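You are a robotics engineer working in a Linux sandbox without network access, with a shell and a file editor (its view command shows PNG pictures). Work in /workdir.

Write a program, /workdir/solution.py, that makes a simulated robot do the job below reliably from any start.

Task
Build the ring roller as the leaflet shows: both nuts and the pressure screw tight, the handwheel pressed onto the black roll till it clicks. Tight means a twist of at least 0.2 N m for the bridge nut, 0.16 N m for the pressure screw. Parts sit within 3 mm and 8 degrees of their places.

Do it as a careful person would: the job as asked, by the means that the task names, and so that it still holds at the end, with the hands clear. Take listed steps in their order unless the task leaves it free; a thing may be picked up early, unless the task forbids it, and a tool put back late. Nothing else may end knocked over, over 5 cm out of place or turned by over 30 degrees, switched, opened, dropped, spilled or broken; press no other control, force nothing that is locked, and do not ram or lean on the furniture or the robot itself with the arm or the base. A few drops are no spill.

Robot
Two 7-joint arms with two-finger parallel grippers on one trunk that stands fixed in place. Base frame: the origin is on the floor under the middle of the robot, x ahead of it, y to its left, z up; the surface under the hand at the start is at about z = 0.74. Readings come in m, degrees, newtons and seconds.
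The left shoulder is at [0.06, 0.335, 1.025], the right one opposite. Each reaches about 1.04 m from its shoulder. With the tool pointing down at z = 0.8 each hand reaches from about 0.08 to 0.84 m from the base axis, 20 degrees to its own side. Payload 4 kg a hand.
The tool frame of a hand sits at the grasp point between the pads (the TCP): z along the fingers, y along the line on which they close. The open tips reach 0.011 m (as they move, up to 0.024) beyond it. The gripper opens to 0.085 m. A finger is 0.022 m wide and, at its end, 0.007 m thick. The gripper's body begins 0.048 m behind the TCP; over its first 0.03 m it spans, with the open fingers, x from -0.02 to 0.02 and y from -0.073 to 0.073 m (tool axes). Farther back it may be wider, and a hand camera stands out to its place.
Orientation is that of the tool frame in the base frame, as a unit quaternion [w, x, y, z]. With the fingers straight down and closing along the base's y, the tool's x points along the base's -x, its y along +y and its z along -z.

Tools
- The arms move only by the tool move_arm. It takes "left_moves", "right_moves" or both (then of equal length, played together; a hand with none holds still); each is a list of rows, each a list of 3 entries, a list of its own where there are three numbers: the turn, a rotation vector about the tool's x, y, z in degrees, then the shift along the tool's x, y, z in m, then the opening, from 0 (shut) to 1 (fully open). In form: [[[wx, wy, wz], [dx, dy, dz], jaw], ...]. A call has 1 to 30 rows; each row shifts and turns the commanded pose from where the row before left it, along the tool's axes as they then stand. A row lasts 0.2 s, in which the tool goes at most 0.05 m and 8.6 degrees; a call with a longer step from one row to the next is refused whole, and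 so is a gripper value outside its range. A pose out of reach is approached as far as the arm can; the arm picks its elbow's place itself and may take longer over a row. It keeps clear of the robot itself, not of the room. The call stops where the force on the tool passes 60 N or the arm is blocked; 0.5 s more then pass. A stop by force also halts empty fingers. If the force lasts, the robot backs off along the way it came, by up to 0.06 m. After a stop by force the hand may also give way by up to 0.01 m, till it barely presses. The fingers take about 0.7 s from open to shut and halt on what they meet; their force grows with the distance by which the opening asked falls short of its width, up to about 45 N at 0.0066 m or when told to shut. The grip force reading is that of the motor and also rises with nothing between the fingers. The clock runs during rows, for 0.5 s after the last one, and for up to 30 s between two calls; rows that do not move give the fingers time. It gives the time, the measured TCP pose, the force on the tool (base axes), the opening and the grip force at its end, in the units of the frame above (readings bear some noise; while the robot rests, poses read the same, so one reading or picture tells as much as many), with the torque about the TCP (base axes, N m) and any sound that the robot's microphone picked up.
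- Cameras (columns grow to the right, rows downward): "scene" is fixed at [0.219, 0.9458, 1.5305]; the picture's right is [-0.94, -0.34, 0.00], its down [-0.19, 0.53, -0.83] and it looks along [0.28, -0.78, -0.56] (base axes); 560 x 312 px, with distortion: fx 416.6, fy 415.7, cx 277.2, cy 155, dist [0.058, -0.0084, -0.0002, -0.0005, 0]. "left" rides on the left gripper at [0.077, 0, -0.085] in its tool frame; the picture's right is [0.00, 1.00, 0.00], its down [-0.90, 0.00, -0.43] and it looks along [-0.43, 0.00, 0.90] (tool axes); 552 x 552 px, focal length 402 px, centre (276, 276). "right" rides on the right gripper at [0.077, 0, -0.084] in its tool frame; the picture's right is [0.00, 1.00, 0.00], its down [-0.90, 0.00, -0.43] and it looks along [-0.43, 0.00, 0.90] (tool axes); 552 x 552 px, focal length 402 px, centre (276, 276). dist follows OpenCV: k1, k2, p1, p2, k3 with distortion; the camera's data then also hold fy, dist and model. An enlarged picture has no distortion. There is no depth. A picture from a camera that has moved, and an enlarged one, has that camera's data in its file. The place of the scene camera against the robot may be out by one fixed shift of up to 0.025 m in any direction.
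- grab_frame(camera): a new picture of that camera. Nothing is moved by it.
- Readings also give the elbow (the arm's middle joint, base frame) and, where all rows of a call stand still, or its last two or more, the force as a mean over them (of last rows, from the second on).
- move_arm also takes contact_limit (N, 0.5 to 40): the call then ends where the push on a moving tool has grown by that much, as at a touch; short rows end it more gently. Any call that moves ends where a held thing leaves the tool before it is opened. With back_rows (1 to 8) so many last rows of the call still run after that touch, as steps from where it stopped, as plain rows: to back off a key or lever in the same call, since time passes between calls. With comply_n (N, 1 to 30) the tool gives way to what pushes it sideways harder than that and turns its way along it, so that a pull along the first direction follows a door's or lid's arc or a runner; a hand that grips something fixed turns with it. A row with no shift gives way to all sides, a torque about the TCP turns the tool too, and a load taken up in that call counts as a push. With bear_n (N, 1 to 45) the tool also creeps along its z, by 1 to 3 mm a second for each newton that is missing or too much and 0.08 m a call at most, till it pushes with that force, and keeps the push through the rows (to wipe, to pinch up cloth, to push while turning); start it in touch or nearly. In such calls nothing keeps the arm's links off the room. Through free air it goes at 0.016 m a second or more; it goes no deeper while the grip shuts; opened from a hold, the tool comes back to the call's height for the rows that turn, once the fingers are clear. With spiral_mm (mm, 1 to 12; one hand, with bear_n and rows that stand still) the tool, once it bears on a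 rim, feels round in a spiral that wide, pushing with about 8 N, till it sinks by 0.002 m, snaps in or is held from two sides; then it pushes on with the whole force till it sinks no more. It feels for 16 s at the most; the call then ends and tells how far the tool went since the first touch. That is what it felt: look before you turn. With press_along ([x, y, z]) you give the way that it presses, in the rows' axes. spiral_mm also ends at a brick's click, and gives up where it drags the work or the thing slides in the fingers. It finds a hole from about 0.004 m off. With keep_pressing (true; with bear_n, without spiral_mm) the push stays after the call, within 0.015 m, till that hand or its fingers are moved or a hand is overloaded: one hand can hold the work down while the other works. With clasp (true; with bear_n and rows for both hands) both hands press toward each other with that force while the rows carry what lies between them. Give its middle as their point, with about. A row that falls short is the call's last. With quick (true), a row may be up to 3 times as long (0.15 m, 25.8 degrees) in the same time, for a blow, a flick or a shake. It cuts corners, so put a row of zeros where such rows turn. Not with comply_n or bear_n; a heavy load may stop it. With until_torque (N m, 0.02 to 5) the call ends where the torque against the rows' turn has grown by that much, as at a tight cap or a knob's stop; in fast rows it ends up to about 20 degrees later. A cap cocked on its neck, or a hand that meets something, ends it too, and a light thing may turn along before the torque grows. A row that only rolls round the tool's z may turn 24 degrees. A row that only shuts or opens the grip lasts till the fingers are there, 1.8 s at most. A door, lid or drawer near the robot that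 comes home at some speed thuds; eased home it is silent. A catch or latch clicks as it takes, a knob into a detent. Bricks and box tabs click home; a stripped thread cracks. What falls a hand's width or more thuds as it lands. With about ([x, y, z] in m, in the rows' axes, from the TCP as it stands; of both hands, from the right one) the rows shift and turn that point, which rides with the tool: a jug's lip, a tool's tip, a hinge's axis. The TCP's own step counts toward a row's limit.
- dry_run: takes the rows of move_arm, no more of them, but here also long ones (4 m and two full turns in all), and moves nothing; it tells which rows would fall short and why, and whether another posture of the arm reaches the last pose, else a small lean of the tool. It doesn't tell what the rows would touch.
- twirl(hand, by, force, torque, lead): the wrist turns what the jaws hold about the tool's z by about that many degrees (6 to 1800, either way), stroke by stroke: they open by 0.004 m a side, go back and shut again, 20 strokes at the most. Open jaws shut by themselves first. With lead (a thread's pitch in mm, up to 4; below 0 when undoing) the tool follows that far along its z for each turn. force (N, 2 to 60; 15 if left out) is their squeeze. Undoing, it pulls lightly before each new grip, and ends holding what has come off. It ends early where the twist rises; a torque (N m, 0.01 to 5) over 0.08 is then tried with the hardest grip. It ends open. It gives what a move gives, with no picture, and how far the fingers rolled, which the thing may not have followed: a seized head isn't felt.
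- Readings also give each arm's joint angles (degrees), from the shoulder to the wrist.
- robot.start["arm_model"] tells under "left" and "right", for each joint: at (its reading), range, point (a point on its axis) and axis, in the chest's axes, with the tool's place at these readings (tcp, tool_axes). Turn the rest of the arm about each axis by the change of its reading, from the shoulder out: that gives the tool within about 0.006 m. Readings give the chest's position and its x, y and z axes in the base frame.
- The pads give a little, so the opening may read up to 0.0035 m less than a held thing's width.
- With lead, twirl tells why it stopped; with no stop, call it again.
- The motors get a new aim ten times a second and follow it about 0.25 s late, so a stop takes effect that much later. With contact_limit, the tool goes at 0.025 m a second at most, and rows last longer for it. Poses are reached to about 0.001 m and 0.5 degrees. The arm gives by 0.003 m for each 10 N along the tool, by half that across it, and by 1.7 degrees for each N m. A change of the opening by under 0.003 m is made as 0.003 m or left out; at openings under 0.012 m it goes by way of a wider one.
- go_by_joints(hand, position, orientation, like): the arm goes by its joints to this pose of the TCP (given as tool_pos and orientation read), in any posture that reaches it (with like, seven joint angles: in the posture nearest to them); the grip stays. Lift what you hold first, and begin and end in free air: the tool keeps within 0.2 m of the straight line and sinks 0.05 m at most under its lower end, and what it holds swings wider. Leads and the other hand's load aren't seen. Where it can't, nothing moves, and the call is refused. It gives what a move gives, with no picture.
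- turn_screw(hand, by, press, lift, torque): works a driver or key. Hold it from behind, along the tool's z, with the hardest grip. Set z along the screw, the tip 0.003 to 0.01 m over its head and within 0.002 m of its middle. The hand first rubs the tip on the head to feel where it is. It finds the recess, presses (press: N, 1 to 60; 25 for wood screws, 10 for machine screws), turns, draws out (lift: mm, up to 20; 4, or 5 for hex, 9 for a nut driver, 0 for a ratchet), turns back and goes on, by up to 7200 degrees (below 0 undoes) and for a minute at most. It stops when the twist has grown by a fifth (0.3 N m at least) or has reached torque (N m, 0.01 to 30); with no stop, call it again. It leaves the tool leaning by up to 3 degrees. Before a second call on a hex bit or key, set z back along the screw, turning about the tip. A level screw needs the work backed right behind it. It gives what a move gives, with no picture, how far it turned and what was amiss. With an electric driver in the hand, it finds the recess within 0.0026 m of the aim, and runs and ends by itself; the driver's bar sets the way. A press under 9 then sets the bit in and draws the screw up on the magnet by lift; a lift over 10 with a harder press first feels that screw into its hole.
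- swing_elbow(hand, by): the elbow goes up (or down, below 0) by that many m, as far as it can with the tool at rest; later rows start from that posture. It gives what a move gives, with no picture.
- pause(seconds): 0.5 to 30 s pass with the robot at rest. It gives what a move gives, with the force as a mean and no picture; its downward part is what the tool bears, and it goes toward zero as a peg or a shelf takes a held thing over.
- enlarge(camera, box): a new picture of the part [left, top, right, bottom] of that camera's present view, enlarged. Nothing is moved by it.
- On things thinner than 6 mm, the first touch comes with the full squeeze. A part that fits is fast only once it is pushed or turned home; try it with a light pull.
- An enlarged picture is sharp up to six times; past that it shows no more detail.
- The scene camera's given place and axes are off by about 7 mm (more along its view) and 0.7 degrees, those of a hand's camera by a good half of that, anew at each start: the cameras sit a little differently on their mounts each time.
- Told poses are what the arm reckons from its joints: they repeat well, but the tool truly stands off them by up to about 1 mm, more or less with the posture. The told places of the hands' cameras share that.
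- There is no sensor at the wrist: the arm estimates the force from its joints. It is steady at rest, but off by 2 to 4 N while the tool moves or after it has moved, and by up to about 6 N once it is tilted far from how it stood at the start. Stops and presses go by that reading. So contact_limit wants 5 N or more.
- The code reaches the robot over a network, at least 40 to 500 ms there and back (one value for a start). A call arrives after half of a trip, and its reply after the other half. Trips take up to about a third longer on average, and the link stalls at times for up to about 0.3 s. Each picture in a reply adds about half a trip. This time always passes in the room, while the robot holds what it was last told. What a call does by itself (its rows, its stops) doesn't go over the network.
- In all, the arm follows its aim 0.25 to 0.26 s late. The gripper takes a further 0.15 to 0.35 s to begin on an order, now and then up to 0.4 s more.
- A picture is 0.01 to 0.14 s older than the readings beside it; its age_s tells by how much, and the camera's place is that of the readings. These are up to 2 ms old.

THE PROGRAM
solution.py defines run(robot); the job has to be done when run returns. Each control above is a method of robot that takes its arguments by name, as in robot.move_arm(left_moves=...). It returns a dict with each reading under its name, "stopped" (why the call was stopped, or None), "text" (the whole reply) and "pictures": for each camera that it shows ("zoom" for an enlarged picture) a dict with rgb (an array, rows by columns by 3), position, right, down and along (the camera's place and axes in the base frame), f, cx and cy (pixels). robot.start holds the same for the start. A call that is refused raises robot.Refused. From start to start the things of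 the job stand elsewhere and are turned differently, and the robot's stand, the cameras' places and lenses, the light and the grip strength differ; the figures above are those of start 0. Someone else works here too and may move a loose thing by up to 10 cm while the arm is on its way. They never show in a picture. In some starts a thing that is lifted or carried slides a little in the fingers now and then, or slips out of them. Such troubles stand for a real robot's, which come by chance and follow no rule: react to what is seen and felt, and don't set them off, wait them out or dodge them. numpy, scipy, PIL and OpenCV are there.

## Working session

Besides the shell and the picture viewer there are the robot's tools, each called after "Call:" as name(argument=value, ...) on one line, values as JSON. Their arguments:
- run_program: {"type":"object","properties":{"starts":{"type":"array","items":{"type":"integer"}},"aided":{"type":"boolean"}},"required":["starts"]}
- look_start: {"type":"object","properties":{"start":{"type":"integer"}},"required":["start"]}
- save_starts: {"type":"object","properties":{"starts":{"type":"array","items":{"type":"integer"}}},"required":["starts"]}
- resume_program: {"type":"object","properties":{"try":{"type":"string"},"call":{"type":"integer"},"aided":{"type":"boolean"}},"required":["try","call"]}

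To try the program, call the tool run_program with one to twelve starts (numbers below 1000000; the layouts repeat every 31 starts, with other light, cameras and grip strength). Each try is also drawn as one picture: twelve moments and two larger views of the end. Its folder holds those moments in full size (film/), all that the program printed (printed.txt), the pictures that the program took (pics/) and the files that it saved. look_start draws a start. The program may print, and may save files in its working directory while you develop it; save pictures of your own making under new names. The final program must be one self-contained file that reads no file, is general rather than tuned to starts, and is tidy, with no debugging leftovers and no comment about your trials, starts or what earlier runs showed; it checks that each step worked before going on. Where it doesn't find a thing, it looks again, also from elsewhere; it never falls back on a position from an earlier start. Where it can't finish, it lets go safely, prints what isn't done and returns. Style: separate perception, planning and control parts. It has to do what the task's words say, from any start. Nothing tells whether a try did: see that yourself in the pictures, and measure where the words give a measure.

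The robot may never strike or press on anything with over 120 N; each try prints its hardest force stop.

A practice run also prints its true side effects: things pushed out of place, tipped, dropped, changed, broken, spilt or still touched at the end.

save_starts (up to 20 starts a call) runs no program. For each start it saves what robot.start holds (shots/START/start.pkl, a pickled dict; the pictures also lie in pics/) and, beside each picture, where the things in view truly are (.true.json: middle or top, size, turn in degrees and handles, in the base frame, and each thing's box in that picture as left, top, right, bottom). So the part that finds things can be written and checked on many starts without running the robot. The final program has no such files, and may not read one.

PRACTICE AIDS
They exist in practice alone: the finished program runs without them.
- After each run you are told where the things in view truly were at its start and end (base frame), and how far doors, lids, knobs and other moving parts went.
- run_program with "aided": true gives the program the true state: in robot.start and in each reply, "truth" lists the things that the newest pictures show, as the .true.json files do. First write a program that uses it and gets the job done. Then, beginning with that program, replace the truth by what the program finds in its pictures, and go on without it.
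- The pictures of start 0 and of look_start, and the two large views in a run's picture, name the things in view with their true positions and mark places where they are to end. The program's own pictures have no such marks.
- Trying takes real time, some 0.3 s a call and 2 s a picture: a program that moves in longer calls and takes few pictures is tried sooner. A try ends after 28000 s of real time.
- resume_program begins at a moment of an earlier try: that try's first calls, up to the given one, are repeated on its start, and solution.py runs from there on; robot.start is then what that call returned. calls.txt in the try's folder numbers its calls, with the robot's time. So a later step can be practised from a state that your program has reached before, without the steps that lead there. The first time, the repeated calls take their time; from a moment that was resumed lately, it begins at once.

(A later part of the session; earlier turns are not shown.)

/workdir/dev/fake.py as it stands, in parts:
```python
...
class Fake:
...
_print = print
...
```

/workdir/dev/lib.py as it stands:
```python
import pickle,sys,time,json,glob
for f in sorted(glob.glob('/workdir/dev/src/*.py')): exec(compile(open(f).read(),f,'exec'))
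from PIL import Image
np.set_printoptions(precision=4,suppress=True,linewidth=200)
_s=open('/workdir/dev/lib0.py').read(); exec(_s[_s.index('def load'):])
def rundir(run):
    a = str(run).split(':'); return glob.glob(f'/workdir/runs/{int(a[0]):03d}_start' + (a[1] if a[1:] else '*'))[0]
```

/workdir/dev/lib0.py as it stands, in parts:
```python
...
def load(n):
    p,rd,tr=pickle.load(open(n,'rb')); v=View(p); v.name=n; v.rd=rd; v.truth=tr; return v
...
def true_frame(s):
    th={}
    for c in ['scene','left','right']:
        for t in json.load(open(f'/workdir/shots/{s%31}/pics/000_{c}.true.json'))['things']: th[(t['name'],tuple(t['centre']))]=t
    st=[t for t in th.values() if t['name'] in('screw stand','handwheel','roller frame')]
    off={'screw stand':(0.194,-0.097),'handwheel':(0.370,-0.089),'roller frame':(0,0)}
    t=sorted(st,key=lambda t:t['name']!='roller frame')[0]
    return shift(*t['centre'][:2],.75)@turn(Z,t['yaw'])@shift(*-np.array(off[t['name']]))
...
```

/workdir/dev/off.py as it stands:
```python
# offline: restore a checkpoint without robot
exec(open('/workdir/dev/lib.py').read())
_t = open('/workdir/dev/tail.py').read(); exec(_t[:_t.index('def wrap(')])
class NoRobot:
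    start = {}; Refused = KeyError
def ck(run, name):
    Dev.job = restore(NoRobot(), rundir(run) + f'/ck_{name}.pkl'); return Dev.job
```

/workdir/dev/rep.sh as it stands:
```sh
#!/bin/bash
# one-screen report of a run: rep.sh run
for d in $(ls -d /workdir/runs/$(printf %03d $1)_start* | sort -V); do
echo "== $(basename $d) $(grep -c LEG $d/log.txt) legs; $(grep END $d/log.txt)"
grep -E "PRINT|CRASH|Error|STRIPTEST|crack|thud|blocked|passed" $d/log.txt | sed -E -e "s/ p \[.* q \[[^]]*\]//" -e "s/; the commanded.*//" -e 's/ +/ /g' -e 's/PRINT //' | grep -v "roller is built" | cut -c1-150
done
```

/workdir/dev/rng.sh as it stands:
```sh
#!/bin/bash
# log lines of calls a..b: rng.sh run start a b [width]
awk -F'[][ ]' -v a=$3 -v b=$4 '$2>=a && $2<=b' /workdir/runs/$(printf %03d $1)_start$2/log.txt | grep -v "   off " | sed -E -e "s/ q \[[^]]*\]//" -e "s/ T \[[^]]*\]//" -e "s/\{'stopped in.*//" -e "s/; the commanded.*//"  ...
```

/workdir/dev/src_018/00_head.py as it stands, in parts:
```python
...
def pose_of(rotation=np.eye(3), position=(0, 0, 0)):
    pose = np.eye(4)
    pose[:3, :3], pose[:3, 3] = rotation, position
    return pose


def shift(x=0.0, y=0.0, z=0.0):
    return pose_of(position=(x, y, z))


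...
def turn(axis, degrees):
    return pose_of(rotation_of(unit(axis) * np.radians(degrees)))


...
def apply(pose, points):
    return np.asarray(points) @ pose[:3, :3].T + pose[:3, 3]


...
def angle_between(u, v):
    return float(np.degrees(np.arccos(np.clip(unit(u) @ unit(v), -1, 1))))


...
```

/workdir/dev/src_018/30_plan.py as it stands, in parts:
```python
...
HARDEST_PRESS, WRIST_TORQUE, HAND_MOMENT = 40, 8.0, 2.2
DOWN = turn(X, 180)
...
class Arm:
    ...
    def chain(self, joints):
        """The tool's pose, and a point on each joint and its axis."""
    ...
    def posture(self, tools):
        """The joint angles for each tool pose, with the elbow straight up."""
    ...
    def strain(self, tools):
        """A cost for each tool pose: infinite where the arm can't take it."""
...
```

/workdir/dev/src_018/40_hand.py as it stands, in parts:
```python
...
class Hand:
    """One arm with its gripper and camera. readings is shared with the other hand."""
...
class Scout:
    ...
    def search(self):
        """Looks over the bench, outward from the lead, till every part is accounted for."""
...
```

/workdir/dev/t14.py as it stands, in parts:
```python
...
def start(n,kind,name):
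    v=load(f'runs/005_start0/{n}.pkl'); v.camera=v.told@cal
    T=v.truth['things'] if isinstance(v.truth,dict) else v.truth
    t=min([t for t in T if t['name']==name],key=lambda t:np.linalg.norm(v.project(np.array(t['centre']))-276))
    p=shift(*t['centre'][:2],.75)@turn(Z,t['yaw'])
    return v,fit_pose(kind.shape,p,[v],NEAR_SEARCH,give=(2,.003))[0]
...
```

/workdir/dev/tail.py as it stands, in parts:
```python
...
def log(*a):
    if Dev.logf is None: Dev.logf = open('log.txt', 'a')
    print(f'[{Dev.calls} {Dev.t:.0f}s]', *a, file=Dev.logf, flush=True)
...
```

```bash
cd /workdir && dev/rep.sh 18; echo; for d in runs/018_start*; do echo $d; grep -E "contact_limit': (16|22|28|34|40)" $d/log.txt | sed -E -e 's/ p \[[^]]*\]//' -e 's/; the commanded.*(\{.*)/ \1/' -e 's/; the commanded.*//' -e 's/ +/ /g' | cut -c1-220; done
```

```text
== 018_start34 18 legs; [318 1168s] END real 2851
[151 340s] front middle block: the bearing block slipped out of the fingers
== 018_start37 23 legs; [392 1413s] END real 3422
[264 822s] front nut: the bridge nut lies differently
[295 1043s] pressure screw: the pressure screw lies differently
[326 1104s] pressure screw: the pressure screw is not on its thread
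== 018_start39 15 legs; [295 1185s] END real 2817
== 018_start40 22 legs; [383 1388s] END real 3365
[81 198s] front left block: the bearing block has slid too far in the fingers
[135 326s] back middle block: the bearing block lies differently
[208 521s] back nut: the bridge nut lies differently
[299 1043s] pressure screw: the pressure screw has slid too far in the fingers
[331 1112s] pressure screw: the pressure screw is not on its thread
== 018_start42 37 legs; [388 1304s] END real 3128
[160 344s] front middle block: the bearing block lies differently
[358 1219s] handwheel: the handwheel does not click
[361 1227s] handwheel: the handwheel is not seen where it was
[365 1240s] handwheel: the handwheel is not seen where it was
[368 1249s] handwheel: the handwheel is not seen where it was
[372 1262s] handwheel: the handwheel is not seen where it was
[376 1275s] handwheel: the handwheel is not seen where it was
[379 1285s] handwheel: the handwheel is not seen where it was
[380 1290s] handwheel: the right arm has no clear way
[381 1292s] handwheel: the right arm has no clear way
[382 1294s] handwheel: the right arm has no clear way
[383 1295s] handwheel: the right arm has no clear way
[384 1297s] handwheel: the right arm has no clear way
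[385 1299s] handwheel: the right arm has no clear way
[386 1300s] handwheel: the right arm has no clear way
[387 1302s] handwheel: the right arm has no clear way
[388 1304s] handwheel: the right arm has no clear way
[388 1304s] Not done: handwheel.
== 018_start45 17 legs; [324 1235s] END real 2882
[143 345s] back middle block: the bearing block slipped out of the fingers
== 018_start47 17 legs; [294 1126s] END real 2712
[233 826s] pressure screw: the pressure screw is not seen where it was
== 018_start48 18 legs; [322 1243s] END real 3003
[229 706s] front nut: the bridge nut slipped out of the fingers
== 018_start51 18 legs; [312 1200s] END real 2870
[156 385s] front middle block: the bearing block lies differently
== 018_start55 21 legs; [345 1224s] END real 3029
[179 389s] front middle block: the bearing block lies differently
== 018_start58 19 legs; [329 1195s] END real 2894
[278 935s] pressure screw: the pressure screw lies differently
== 018_start59 24 legs; [381 1263s] END real 3118
[142 297s] back middle block: the fingers did not shut on the bearing block as planned
[156 331s] front middle block: the bearing block lies differently
[215 456s] yoke: the yoke slipped out of the fingers
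[259 554s] back nut: the bridge nut slipped out of the fingers
[323 978s] pressure screw: the pressure screw lies differently

runs/018_start34
[315 1159s] move_arm r 28 {'contact_limit': 16} F [-1.3, -1.0, -1.6] T [0.07, -0.01, 0.02] w 0.0578 q [ 25 33 -18 113 36 43 105] stopped in row 13 (right hand): the force on the tool changed by as much as was asked {'hea
runs/018_start37
[386 1392s] move_arm r 27 {'contact_limit': 16} F [-1.3, 0.6, 0.2] T [-0.45, 0.25, 0.02] w 0.0576 q [ 47 46 25 91 14 38 -38] stopped in row 11 (right hand): the force on the tool changed by as much as was asked {'stopped
[387 1395s] move_arm r 27 {'contact_limit': 22} F [-0.3, -0.4, 1.3] T [-0.09, 0.24, 0.03] w 0.0576 q [ 47 46 25 91 14 38 -38] stopped in row 14 (right hand): the force on the tool changed by as much as was asked {'stoppe
[388 1400s] move_arm r 27 {'contact_limit': 28} F [-3.8, 2.4, 2.0] T [-0.54, 0.22, -0.24] w 0.0576 q [ 47 46 25 90 14 39 -38] stopped in row 18 (right hand): the force on the tool changed by as much as was asked {'stoppe
[389 1405s] move_arm r 27 {'contact_limit': 34} F [-4.5, -0.5, 3.7] T [-0.01, 0.23, -0.16] w 0.0576 q [ 46 47 24 89 14 41 -37] stopped in row 23 (right hand): the force on the tool changed by as much as was asked {'heard
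runs/018_start39
[289 1163s] move_arm r 28 {'contact_limit': 16} F [-2.2, -1.2, 0.2] T [0.18, 0.12, 0.21] w 0.0575 q [ 38 34 2 108 21 38 -49] stopped in row 12 (right hand): the force on the tool changed by as much as was asked {'stopped
[290 1167s] move_arm r 28 {'contact_limit': 22} F [-3.0, -0.7, -0.7] T [0.04, 0.16, 0.15] w 0.0575 q [ 38 34 2 108 20 38 -49] stopped in row 15 (right hand): the force on the tool changed by as much as was asked {'stoppe
[291 1172s] move_arm r 28 {'contact_limit': 28} F [-4.5, -1.0, 0.2] T [0.11, 0.17, 0.09] w 0.0575 q [ 38 34 2 107 20 38 -48] stopped in row 19 (right hand): the force on the tool changed by as much as was asked {'stopped
[292 1177s] move_arm r 28 {'contact_limit': 34} F [-4.8, -1.0, 1.2] T [-0.02, 0.07, 0.12] w 0.0575 q [ 37 34 1 106 19 40 -47] stopped in row 23 (right hand): the force on the tool changed by as much as was asked {'heard'
runs/018_start40
[378 1373s] move_arm r 27 {'contact_limit': 16} F [-1.4, -1.0, 1.0] T [0.18, 0.2, -0.02] w 0.0575 q [ 45 45 26 94 15 35 -35] stopped in row 10 (right hand): the force on the tool changed by as much as was asked {'stopped
[379 1376s] move_arm r 27 {'contact_limit': 22} F [-4.1, 0.7, 1.4] T [-0.1, 0.06, -0.09] w 0.0575 q [ 45 46 26 94 15 35 -35] stopped in row 13 (right hand): the force on the tool changed by as much as was asked {'stopped
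[380 1380s] move_arm r 27 {'contact_limit': 28} F [-3.2, 1.2, 0.2] T [-0.18, 0.14, -0.13] w 0.0575 q [ 44 45 25 93 15 35 -35] stopped in row 17 (right hand): the force on the tool changed by as much as was asked {'heard'
runs/018_start42
[354 1192s] move_arm l 27 {'contact_limit': 16} F [-3.6, -1.0, -1.1] T [-0.14, -0.39, -0.12] w 0.0578 q [ 22 32 20 119 24 25 -64] stopped in row 22 (left hand): the force on the tool changed by as much as was asked {'sto
[355 1198s] move_arm l 27 {'contact_limit': 22} F [-3.8, -2.5, -0.7] T [-0.05, -0.25, -0.14] w 0.0578 q [ 22 32 21 119 24 25 -63] stopped in row 26 (left hand): the force on the tool changed by as much as was asked {'sto
[356 1206s] move_arm l 27 {'contact_limit': 28} F [-1.1, -0.6, -1.9] T [-0.01, -0.15, -0.08] w 0.0578 q [ 25 31 22 121 24 24 -66] 
[357 1212s] move_arm l 27 {'contact_limit': 34} F [-1.3, -0.4, -2.8] T [0.01, -0.16, -0.04] w 0.0578 q [ 25 31 22 121 24 24 -65] 
[358 1219s] move_arm l 27 {'contact_limit': 40} F [-0.9, -1.5, -1.2] T [-0.09, -0.23, 0.06] w 0.0578 q [ 25 31 23 121 24 24 -65] 
runs/018_start45
[319 1216s] move_arm l 28 {'contact_limit': 16} F [-1.9, -4.0, -1.4] T [0.41, -0.18, -0.06] w 0.058 q [ 32 39 24 103 12 37 -63] stopped in row 14 (left hand): the force on the tool changed by as much as was asked {'stopp
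[320 1220s] move_arm l 28 {'contact_limit': 22} F [-1.2, -3.6, -1.6] T [0.26, 0.09, 0.0] w 0.058 q [ 32 39 24 103 12 38 -63] stopped in row 17 (left hand): the force on the tool changed by as much as was asked {'stopped 
[321 1225s] move_arm l 28 {'contact_limit': 28} F [-2.3, -3.8, -0.5] T [0.13, -0.02, -0.07] w 0.058 q [ 32 39 24 103 12 38 -62] stopped in row 22 (left hand): the force on the tool changed by as much as was asked {'heard
runs/018_start47
[288 1103s] move_arm r 28 {'contact_limit': 16} F [-1.8, 0.0, -0.6] T [0.04, -0.23, -0.18] w 0.0577 q [ 47 43 22 92 6 33 -32] stopped in row 11 (right hand): the force on the tool changed by as much as was asked {'stoppe
[289 1106s] move_arm r 28 {'contact_limit': 22} F [-2.9, 0.6, 0.4] T [0.08, -0.07, -0.15] w 0.0577 q [ 47 43 22 92 6 33 -32] stopped in row 14 (right hand): the force on the tool changed by as much as was asked {'stopped
[290 1111s] move_arm r 28 {'contact_limit': 28} F [-3.4, 0.6, 0.9] T [0.05, 0.14, -0.22] w 0.0577 q [ 47 43 21 92 6 34 -31] stopped in row 18 (right hand): the force on the tool changed by as much as was asked {'stopped 
[291 1118s] move_arm r 28 {'contact_limit': 34} F [1.6, -0.6, -1.6] T [0.07, 0.02, -0.28] w 0.0577 q [ 47 43 22 93 6 32 -32] {'heard': 'snap'}
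runs/018_start48
[316 1220s] move_arm r 28 {'contact_limit': 16} F [-3.3, -0.2, -1.3] T [-0.06, -0.4, 0.18] w 0.0575 q [ 53 51 26 77 0 45 -34] stopped in row 12 (right hand): the force on the tool changed by as much as was asked {'stoppe
[317 1224s] move_arm r 28 {'contact_limit': 22} F [-2.9, -0.3, -0.8] T [-0.06, -0.17, 0.08] w 0.0575 q [ 53 51 26 77 0 45 -34] stopped in row 15 (right hand): the force on the tool changed by as much as was asked {'stopp
[318 1229s] move_arm r 28 {'contact_limit': 28} F [-3.4, 0.7, -0.1] T [0.02, -0.16, 0.1] w 0.0575 q [ 53 51 26 77 0 45 -35] stopped in row 19 (right hand): the force on the tool changed by as much as was asked {'stopped 
[319 1236s] move_arm r 28 {'contact_limit': 34} F [1.1, 1.2, -3.1] T [0.08, 0.01, 0.13] w 0.0575 q [ 53 50 25 78 0 43 -34] {'heard': 'snap'}
runs/018_start51
[308 1189s] move_arm r 28 {'contact_limit': 16} F [-3.2, 1.9, -1.4] T [-0.06, 0.03, -0.06] w 0.0576 q [-14 32 -11 113 32 40 113] stopped in row 12 (right hand): the force on the tool changed by as much as was asked {'sto
[309 1193s] move_arm r 28 {'contact_limit': 22} F [-2.0, 0.0, -1.2] T [-0.13, -0.06, -0.01] w 0.0576 q [-14 32 -11 112 32 40 113] stopped in row 15 (right hand): the force on the tool changed by as much as was asked {'he
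runs/018_start55
[340 1209s] move_arm r 28 {'contact_limit': 16} F [-4.4, 1.1, 1.9] T [0.04, -0.23, -0.03] w 0.0576 q [ 42 48 27 84 -2 39 -29] stopped in row 12 (right hand): the force on the tool changed by as much as was asked {'stoppe
[341 1213s] move_arm r 28 {'contact_limit': 22} F [-4.9, 1.5, 2.4] T [0.11, -0.29, -0.21] w 0.0576 q [ 42 48 27 84 -2 39 -28] stopped in row 16 (right hand): the force on the tool changed by as much as was asked {'stoppe
[342 1218s] move_arm r 28 {'contact_limit': 28} F [-2.7, 1.4, 0.3] T [0.03, 0.11, -0.16] w 0.0576 q [ 42 48 27 83 -2 40 -28] stopped in row 20 (right hand): the force on the tool changed by as much as was asked {'heard':
runs/018_start58
[326 1186s] move_arm r 28 {'contact_limit': 16} F [-4.1, -1.3, 0.5] T [0.05, -0.18, -0.03] w 0.0575 q [ 26 36 -13 101 18 53 125] stopped in row 14 (right hand): the force on the tool changed by as much as was asked {'hea
runs/018_start59
[375 1243s] move_arm r 28 {'contact_limit': 16} F [1.2, 3.5, -1.1] T [0.01, 0.17, -0.1] w 0.0577 q [ -6 34 15 113 23 38 -47] stopped in row 11 (right hand): the force on the tool changed by as much as was asked {'stopped
[376 1247s] move_arm r 28 {'contact_limit': 22} F [-0.9, 5.0, 0.4] T [-0.03, 0.0, -0.19] w 0.0577 q [ -6 34 16 113 23 38 -47] stopped in row 16 (right hand): the force on the tool changed by as much as was asked {'stoppe
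[377 1252s] move_arm r 28 {'contact_limit': 28} F [-0.4, 5.2, 0.2] T [-0.15, 0.09, -0.2] w 0.0577 q [ -6 34 16 113 22 38 -47] stopped in row 19 (right hand): the force on the tool changed by as much as was asked {'stoppe
[378 1257s] move_arm r 28 {'contact_limit': 34} F [-0.7, 2.7, 2.4] T [0.07, 0.14, -0.12] w 0.0577 q [ -7 34 15 111 21 40 -45] stopped in row 24 (right hand): the force on the tool changed by as much as was asked {'heard'
```

```bash
cd /workdir && dev/rng.sh 18 42 343 362 230; python3 dev/views.py 18:42 351 361 | tail -1; ls runs/018_start42/v03[456]*; for s in 34 47; do echo; grep -A22 "LEG handwheel" runs/018_start$s/log.txt | grep -v -E "   off |contact_limit': (22|28|34)" | sed -E 's/ +/ /g' | cut -c1-190 | tail -9; done
```

```text
[343 1168s] move_arm l 1 p [0.5403, 0.4371, 0.955] F [-3.6, -0.8, -1.8] w 0.0505 
[344 1168s] locate_host v344 0.89 bridge plate d [-0.94 0.12 1.39] [ 0.06 -0.06 -0.04] (0.1s)
[344 1168s] locate_seated v344 pressure screw 0.73 short -0.0 (0.2s)
[344 1168s] CHECKPOINT pressure screw calls 344 real 2821
[344 1168s] fill pressure screw True (610.6s)
[344 1168s] LEG handwheel left cost 3.7 w 58 from [ 371.01 -104.16 28.65] z[ 0.01 1. -0. ] x[ 0. -0. -1.] to handwheel tilts 20 22
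[345 1173s] move_arm l 15 p [0.6785, 0.0705, 0.8538] F [-2.2, -1.3, -0.3] w 0.0742 
[346 1173s] locate v346 0.82 handwheel moved [0.67 1.07 0. ] 0.7d | truth handwheel d[-1.73 -0.42 -0.33] tilt 90/90 (0.1s)
[347 1177s] move_arm l 8 {'contact_limit': 9} p [0.6977, 0.0865, 0.7886] F [-1.9, -2.0, 1.1] w 0.0742 
[348 1179s] move_arm l 1 p [0.6975, 0.0866, 0.7889] F [-2.3, -1.8, 1.0] w 0.0578 
[349 1180s] move_arm l 2 p [0.6971, 0.0867, 0.8137] F [-1.5, -0.8, -1.2] w 0.0578 
[350 1183s] move_arm l 15 p [0.4616, 0.3714, 0.8251] F [-1.3, -1.0, 0.4] w 0.0578 
[351 1183s] locate_in_hand v351 0.82 tool-d [ 0.12 0.09 -0.03] [-0.03 -0.51 0.08] (0.5s)
[351 1183s] locate_host v351 0.93 frame d [-0. -0.37 0.73] [-0.08 0. 0.07] (0.2s)
[352 1185s] move_arm l 1 p [0.4705, 0.3753, 0.8298] F [-2.2, -0.1, -0.5] w 0.0578 
[353 1187s] move_arm l 12 {'contact_limit': 7} p [0.4759, 0.3818, 0.8279] F [-0.9, -0.9, -1.3] w 0.0578 stopped in row 8 (left hand): the force on the tool changed by as much as was asked
[353 1187s] insert short 13.1 (19.6s)
[354 1192s] move_arm l 27 {'contact_limit': 16} p [0.4855, 0.3893, 0.8282] F [-3.6, -1.0, -1.1] w 0.0578 stopped in row 22 (left hand): the force on the tool changed by as much as was asked
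[355 1198s] move_arm l 27 {'contact_limit': 22} p [0.4855, 0.3895, 0.8282] F [-3.8, -2.5, -0.7] w 0.0578 stopped in row 26 (left hand): the force on the tool changed by as much as was asked
[356 1206s] move_arm l 27 {'contact_limit': 28} p [0.476, 0.3816, 0.8295] F [-1.1, -0.6, -1.9] w 0.0578 
[357 1212s] move_arm l 27 {'contact_limit': 34} p [0.4756, 0.3811, 0.8298] F [-1.3, -0.4, -2.8] w 0.0578 
[358 1219s] move_arm l 27 {'contact_limit': 40} p [0.4741, 0.38, 0.8303] F [-0.9, -1.5, -1.2] w 0.0578 
[358 1219s] PRINT handwheel: the handwheel does not click
[359 1221s] move_arm l 4 p [0.4747, 0.38, 0.871] F [-2.0, -1.2, -0.7] w 0.0752 
[359 1221s] LEG handwheel left cost 4.4 w 58 from [ 0.38 -89.27 70.37] z[ 0.01 1. -0. ] x[-0.17 -0. -0.99] to handwheel tilts 14 14
[360 1227s] move_arm l 24 p [0.4741, 0.3642, 0.8979] F [-2.0, 0.0, 0.0] w 0.0752 
[361 1227s] locate v361 0.04 handwheel moved [ 0.92 1.98 -0.57] 4.6d | truth bearing block d[-33.39 -27.64 7.83] tilt 90/0 (0.1s)
[361 1227s] PRINT handwheel: the handwheel is not seen where it was
[361 1227s] LEG handwheel right cost 6.9 w 58 from [ 0.38 -89.27 70.37] z[ 0.01 1. -0. ] x[-0.17 -0. -0.99] to handwheel tilts 41 41
[362 1234s] move_arm l 30 p [-0.007, 0.687, 1.0333] F [-2.2, 0.0, -0.4] w 0.0752 
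runs/018_start42/v0344.pkl
runs/018_start42/v0346.pkl
runs/018_start42/v0351.pkl
runs/018_start42/v0361.pkl
runs/018_start42/v0365.pkl
runs/018_start42/v0368.pkl

[311 1151s] swing_elbow r 0 {'by': 0.25} p [0.3891, -0.1388, 0.8311] F [-2.0, -1.6, 0.0] T [0.22, -0.27, 0.12] w 0.0578 q [ 28 30 -18 117 36 41 101] {'right hand out of reach, approached as 
[312 1151s] locate_in_hand v312 0.79 tool-d [-1.3 -0.01 -0.22] [-0.01 -0.02 -0.08] (0.5s)
[312 1151s] locate_host v312 0.55 frame d [-0.43 -0.86 1. ] [ 0.04 -0.04 -0.05] (0.2s)
[313 1153s] move_arm r 1 p [0.3964, -0.1396, 0.8312] F [-1.1, -0.3, -0.2] T [-0.03, -0.12, 0.11] w 0.0578 q [ 27 31 -18 116 36 41 102] 
[314 1156s] move_arm r 12 {'contact_limit': 7} p [0.4183, -0.1418, 0.8306] F [-1.6, 0.1, -1.0] T [-0.22, -0.19, 0.04] w 0.0578 q [ 26 32 -18 113 37 42 104] 
[314 1156s] insert short -0.3 (42.5s)
[315 1159s] move_arm r 28 {'contact_limit': 16} p [0.4195, -0.1421, 0.8303] F [-1.3, -1.0, -1.6] T [0.07, -0.01, 0.02] w 0.0578 q [ 25 33 -18 113 36 43 105] stopped in row 13 (right hand): t
[316 1161s] move_arm r 3 p [0.4202, -0.1418, 0.868] F [-0.1, -0.3, 0.0] T [0.11, -0.09, -0.16] w 0.0752 q [ 23 29 -21 110 33 48 109] 
[317 1161s] locate_host v317 0.65 frame d [-0.22 0.23 0.3 ] [0.23 0.01 0.01] (0.3s)

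[284 1096s] move_arm r 14 p [0.5623, -0.0915, 0.8318] F [0.8, 0.6, 0.1] T [0.19, 0.04, -0.25] w 0.0577 q [ 50 41 23 98 6 31 -34] 
[285 1096s] locate_in_hand v285 0.85 tool-d [-0.25 0.08 -0.29] [-0.07 -0.5 0.2 ] (0.5s)
[285 1096s] locate_host v285 0.97 frame d [-0. 0.14 -0. ] [ 0.04 0. -0.04] (0.2s)
[286 1097s] move_arm r 1 p [0.5705, -0.0907, 0.8322] F [0.1, 0.1, -1.0] T [0.16, -0.1, -0.21] w 0.0577 q [ 50 42 23 97 7 31 -34] 
[287 1100s] move_arm r 12 {'contact_limit': 7} p [0.5903, -0.089, 0.8309] F [-5.2, 0.0, 0.3] T [0.04, -0.23, -0.16] w 0.0577 q [ 48 43 22 93 6 33 -32] 
[287 1100s] insert short 1.1 (21.1s)
[288 1103s] move_arm r 28 {'contact_limit': 16} p [0.5905, -0.0887, 0.8311] F [-1.8, 0.0, -0.6] T [0.04, -0.23, -0.18] w 0.0577 q [ 47 43 22 92 6 33 -32] stopped in row 11 (right hand): the 
[292 1120s] move_arm r 3 p [0.59, -0.0883, 0.8677] F [-0.2, -0.1, -2.0] T [0.29, -0.21, -0.26] w 0.0752 q [ 48 40 22 91 7 37 -31] 
[293 1120s] locate_host v293 0.90 frame d [-0.04 0.55 -0.03] [0.01 0. 0.01] (0.3s)
```

View /workdir/dev/m1.png

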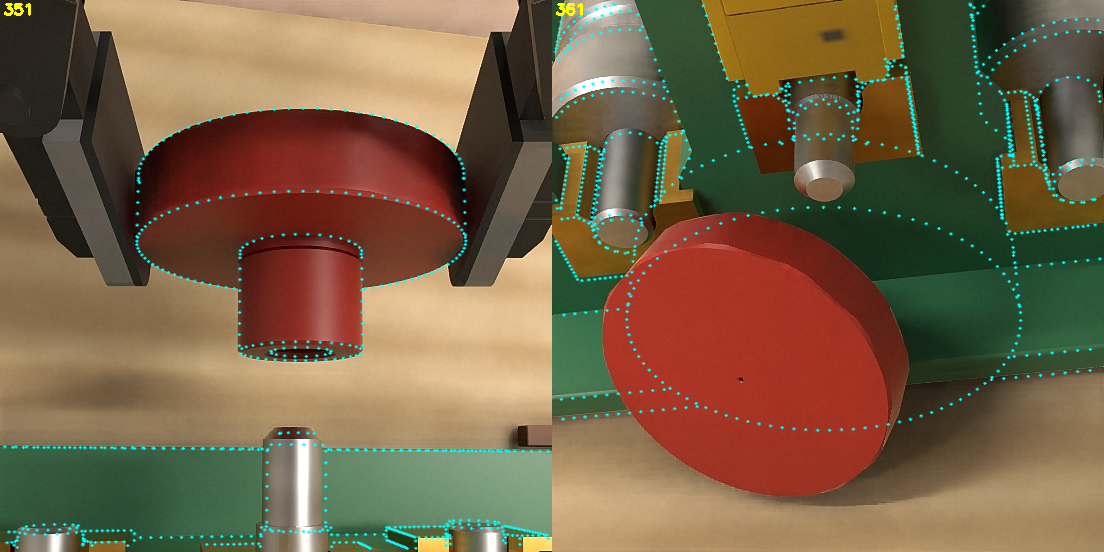

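```bash
cd /workdir && cat > dev/t26.py <<'EOF'
__name__='x'; exec(open('/workdir/dev/fake.py').read())
import re
def loads(arm,q,way):
    T,P,A=arm.chain(q); return np.array([[A[j]@np.cross(T[:3,3]-P[j],way),A[j]@np.cross(T[:3,2],HAND_MOMENT*Z)] for j in (4,5)])
def fmax(arm,q,way):
    L=loads(arm,q,way); return ((9-np.sign(L[:,0])*L[:,1])/np.abs(L[:,0])).min()
if len(sys.argv)<2:
  for d in sorted(glob.glob('/workdir/runs/018_start*')):
    s=int(d.split('start')[1]); J=ck(f'18:{s}','survey')
    l=[l for l in open(d+'/log.txt') if re.search(r"contact_limit': (16|22|28|34|40)",l)][-1]
    m=re.search(r'move_arm ([lr]).*limit.: (\d+).* q \[(.*?)\]',l); a=J.hands[m[1]=='r'].arm; q=np.radians(np.array(m[3].split(),float))
    _print(s,m[1],m[2],'stopped' in l,f'fmax {fmax(a,q,J.bench.origin[:3,1]):.0f} upright {fmax(a,a.posture(a.chain(q)[0]),J.bench.origin[:3,1]):.0f} tilt {angle_between(a.chain(q)[0][:3,2],-Z):.0f}',np.degrees(a.posture(a.chain(q)[0])).round())
else:
  for s in map(int,sys.argv[1:]):
    R = Fake(pickle.load(open(f'/workdir/shots/{s % 31}/start.pkl', 'rb'))); rd = dict(R.start); H=[Hand(R, side, rd) for side in ('left', 'right')]
    F=true_frame(s); c=apply(F,(0,-.068,.068)); o=f'{s} {F[:2,3].round(2)}'
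    for h in H:
        o+=f'\n   {h.side[0]}'
        for t in (0,15,30,40,50,60,70,80):
            best=None
            for fl in (0,180):
                T=shift(*c)@pose_of(F[:3,:3])@turn(X,t)@turn(Z,90+fl)@DOWN@shift(z=-.012); q=h.arm.posture(T)
                if best is None or abs(q[6])<abs(best[1][6]): best=T,q,fl
            T,q,fl=best; o+=f' |{t}{"ab"[fl>0]} {fmax(h.arm,q,F[:3,1]):.0f}N s{h.arm.strain(T):.0f} '+','.join(str(int(x)) for x in np.degrees(q[3:]))
    _print(o)
EOF
python3 dev/t26.py; python3 dev/t26.py 3 6 8 11 16 17 19 20 26
```

```text
34 r 16 True fmax 43 upright 52 tilt 14 [ 38.  31.  -0. 114.  23.  38. 117.]
37 r 34 True fmax 38 upright 47 tilt 27 [ 32.  46.  -0.  88.  38.  47. -55.]
39 r 34 True fmax 44 upright 45 tilt 13 [ 36.  34.  -0. 106.  20.  40. -48.]
40 r 28 True fmax 37 upright 52 tilt 28 [ 29.  43.  -0.  92.  41.  42. -56.]
42 l 40 False fmax 73 upright 58 tilt 23 [  8.  30.   0. 120.  46.  31. -86.]
45 l 28 True fmax 54 upright 43 tilt 22 [ 16.  38.   0. 102.  34.  43. -81.]
47 r 34 False fmax 35 upright 50 tilt 23 [ 34.  42.  -0.  92.  32.  36. -53.]
48 r 34 False fmax 36 upright 50 tilt 22 [ 40.  49.  -0.  77.  27.  46. -53.]
51 r 22 True fmax 48 upright 55 tilt 14 [ -6.  31.  -0. 112.  24.  37. 121.]
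55 r 28 True fmax 33 upright 48 tilt 22 [ 27.  46.  -0.  82.  28.  43. -50.]
58 r 16 True fmax 44 upright 44 tilt 10 [ 35.  35.  -0. 101.   9.  51. 133.]
59 r 34 True fmax 43 upright 49 tilt 22 [-17.  34.  -0. 111.  32.  44. -56.]
3 [ 0.49 -0.15]
   l |0a 42N s2 69,0,60,-45 |15a 47N s2 83,17,43,-63 |30b 55N s3 94,48,35,82 |40b 63N s3 100,70,37,56 |50b 48N s4 104,86,45,36 |60b 51N s4 105,95,55,23 |70b 68N s5 105,99,66,14 |80b 129N s5 103,101,78,8
   r |0a 35N s0 111,0,37,-34 |15a 81N s4 124,29,20,-68 |30b 37N s8 135,95,23,35 |40b 32N sinf 140,113,37,8 |50b 37N sinf 144,116,52,-7 |60b 50N sinf 145,113,66,-20 |70b 78N sinf 143,107,76,-29 |80b 163N sinf 139,99,84,-34
6 [ 0.68 -0.16]
   l |0a 39N s20 0,0,98,-41 |15a 42N s0 42,11,64,-50 |30a 46N s0 62,33,45,-71 |40b 53N s0 71,54,40,86 |50b 68N s1 77,76,41,62 |60b 70N s2 81,92,48,44 |70b 82N s3 82,102,58,32 |80b 145N sinf 80,109,69,25
   r |0a 30N s0 73,0,58,-17 |15a 32N s1 92,9,32,-27 |30a 148N sinf 108,64,12,-84 |40b 38N sinf 117,128,21,29 |50b 37N sinf 124,144,39,9 |60b 46N sinf 129,148,59,0 |70b 66N sinf 130,147,78,-5 |80b 130N sinf 129,144,95,-10
8 [ 0.53 -0.12]
   l |0a 43N s0 66,0,61,-50 |15a 43N s0 80,17,46,-68 |30b 49N s0 90,44,39,81 |40b 60N s0 94,63,41,59 |50b 52N s1 98,78,48,41 |60b 55N s1 99,87,57,29 |70b 72N s2 98,92,67,20 |80b 134N s2 96,95,78,15
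   r |0a 32N s0 103,0,42,-25 |15a 44N s4 117,21,21,-49 |30b 40N s8 131,104,18,40 |40b 33N sinf 138,128,34,9 |50b 37N sinf 143,133,53,-5 |60b 49N sinf 146,131,72,-17 |70b 77N sinf 145,124,87,-27 |80b 165N sinf 142,116,97,-35
11 [0.54 0.44]
   l |0a 34N s0 106,0,40,-30 |15a 58N s4 120,25,21,-59 |30b 40N s8 132,97,21,40 |40b 33N sinf 138,118,35,10 |50b 37N sinf 143,123,52,-5 |60b 49N sinf 145,121,68,-17 |70b 76N sinf 143,115,80,-27 |80b 162N sinf 139,107,90,-33
   r |0a 31N sinf 0,0,97,-20 |15a 31N sinf 0,5,83,-22 |30a 36N s4 37,16,48,-33 |40a 57N s5 55,35,29,-53 |50b 113N s8 66,77,21,84 |60b 69N sinf 73,116,28,44 |70b 75N sinf 77,133,42,26 |80b 137N sinf 77,141,55,18
16 [ 0.66 -0.09]
   l |0a 39N s0 39,0,76,-42 |15a 44N s0 62,13,53,-54 |30a 49N s0 77,38,39,-80 |40b 59N s1 84,62,37,74 |50b 63N s1 89,82,42,50 |60b 58N s2 92,96,51,34 |70b 74N s2 93,104,62,24 |80b 136N sinf 91,108,73,17
   r |0a 31N s0 71,0,59,-20 |15a 33N s1 90,10,34,-31 |30a 125N sinf 106,60,15,-83 |40b 40N sinf 115,119,21,34 |50b 38N sinf 122,137,38,12 |60b 46N sinf 126,142,57,1 |70b 66N sinf 128,142,75,-4 |80b 130N sinf 126,140,91,-9
17 [ 0.68 -0.01]
   l |0a 35N s0 52,0,69,-33 |15a 42N s0 73,12,46,-46 |30a 64N s2 88,43,29,-79 |40b 80N s3 96,76,29,65 |50b 49N s3 102,101,37,37 |60b 50N sinf 106,113,49,21 |70b 67N sinf 107,118,63,11 |80b 128N sinf 105,120,76,6
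   r |0a 33N s0 57,0,66,-27 |15a 37N s0 78,11,42,-39 |30a 81N s3 94,46,24,-76 |40b 65N s5 103,89,24,57 |50b 43N sinf 109,115,35,28 |60b 47N sinf 113,126,50,13 |70b 66N sinf 114,129,66,4 |80b 127N sinf 113,129,80,0
19 [0.46 0.  ]
   l |0a 37N s0 99,0,44,-38 |15a 69N s2 112,23,27,-66 |30b 54N s4 122,75,25,54 |40b 36N s4 128,97,34,25 |50b 37N sinf 131,106,47,7 |60b 46N sinf 132,107,61,-3 |70b 67N sinf 131,105,72,-12 |80b 135N s3 128,101,83,-17
   r |0a 45N s0 98,0,45,-49 |15a 55N s1 108,24,32,-78 |30b 59N s2 116,60,32,58 |40b 40N s1 119,78,39,34 |50b 39N s1 121,86,49,18 |60b 46N s2 122,90,59,8 |70b 65N s2 120,90,69,0 |80b 128N s1 117,89,79,-4
20 [ 0.5  -0.51]
   l |0a 30N sinf 0,0,97,-16 |15a 30N sinf 0,4,83,-17 |30a 32N s11 11,11,60,-22 |40a 42N s7 42,25,33,-37 |50a 133N s10 57,62,19,-75 |60b 78N sinf 65,115,22,50 |70b 76N sinf 70,138,35,27 |80b 136N sinf 70,146,49,18
   r |0a 33N s0 110,0,38,-29 |15a 59N s4 123,26,19,-60 |30b 36N s9 135,104,21,33 |40b 32N sinf 142,122,37,6 |50b 37N sinf 146,125,55,-9 |60b 51N sinf 148,122,70,-22 |70b 82N sinf 147,114,82,-32 |80b 176N sinf 142,106,90,-39
26 [0.67 0.06]
   l |0a 34N s0 66,0,61,-30 |15a 41N s0 85,13,39,-45 |30a 77N s3 99,52,24,-86 |40b 55N s4 107,91,26,51 |50b 42N sinf 113,112,38,25 |60b 47N sinf 116,121,53,11 |70b 66N sinf 117,123,67,3 |80b 127N sinf 115,123,81,-2
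   r |0a 34N s0 47,0,72,-31 |15a 39N s0 70,11,47,-42 |30a 67N s2 87,41,29,-74 |40b 83N s3 95,76,27,68 |50b 49N s3 101,104,35,37 |60b 50N sinf 105,117,48,21 |70b 67N sinf 106,122,62,11 |80b 128N sinf 105,124,75,5
```

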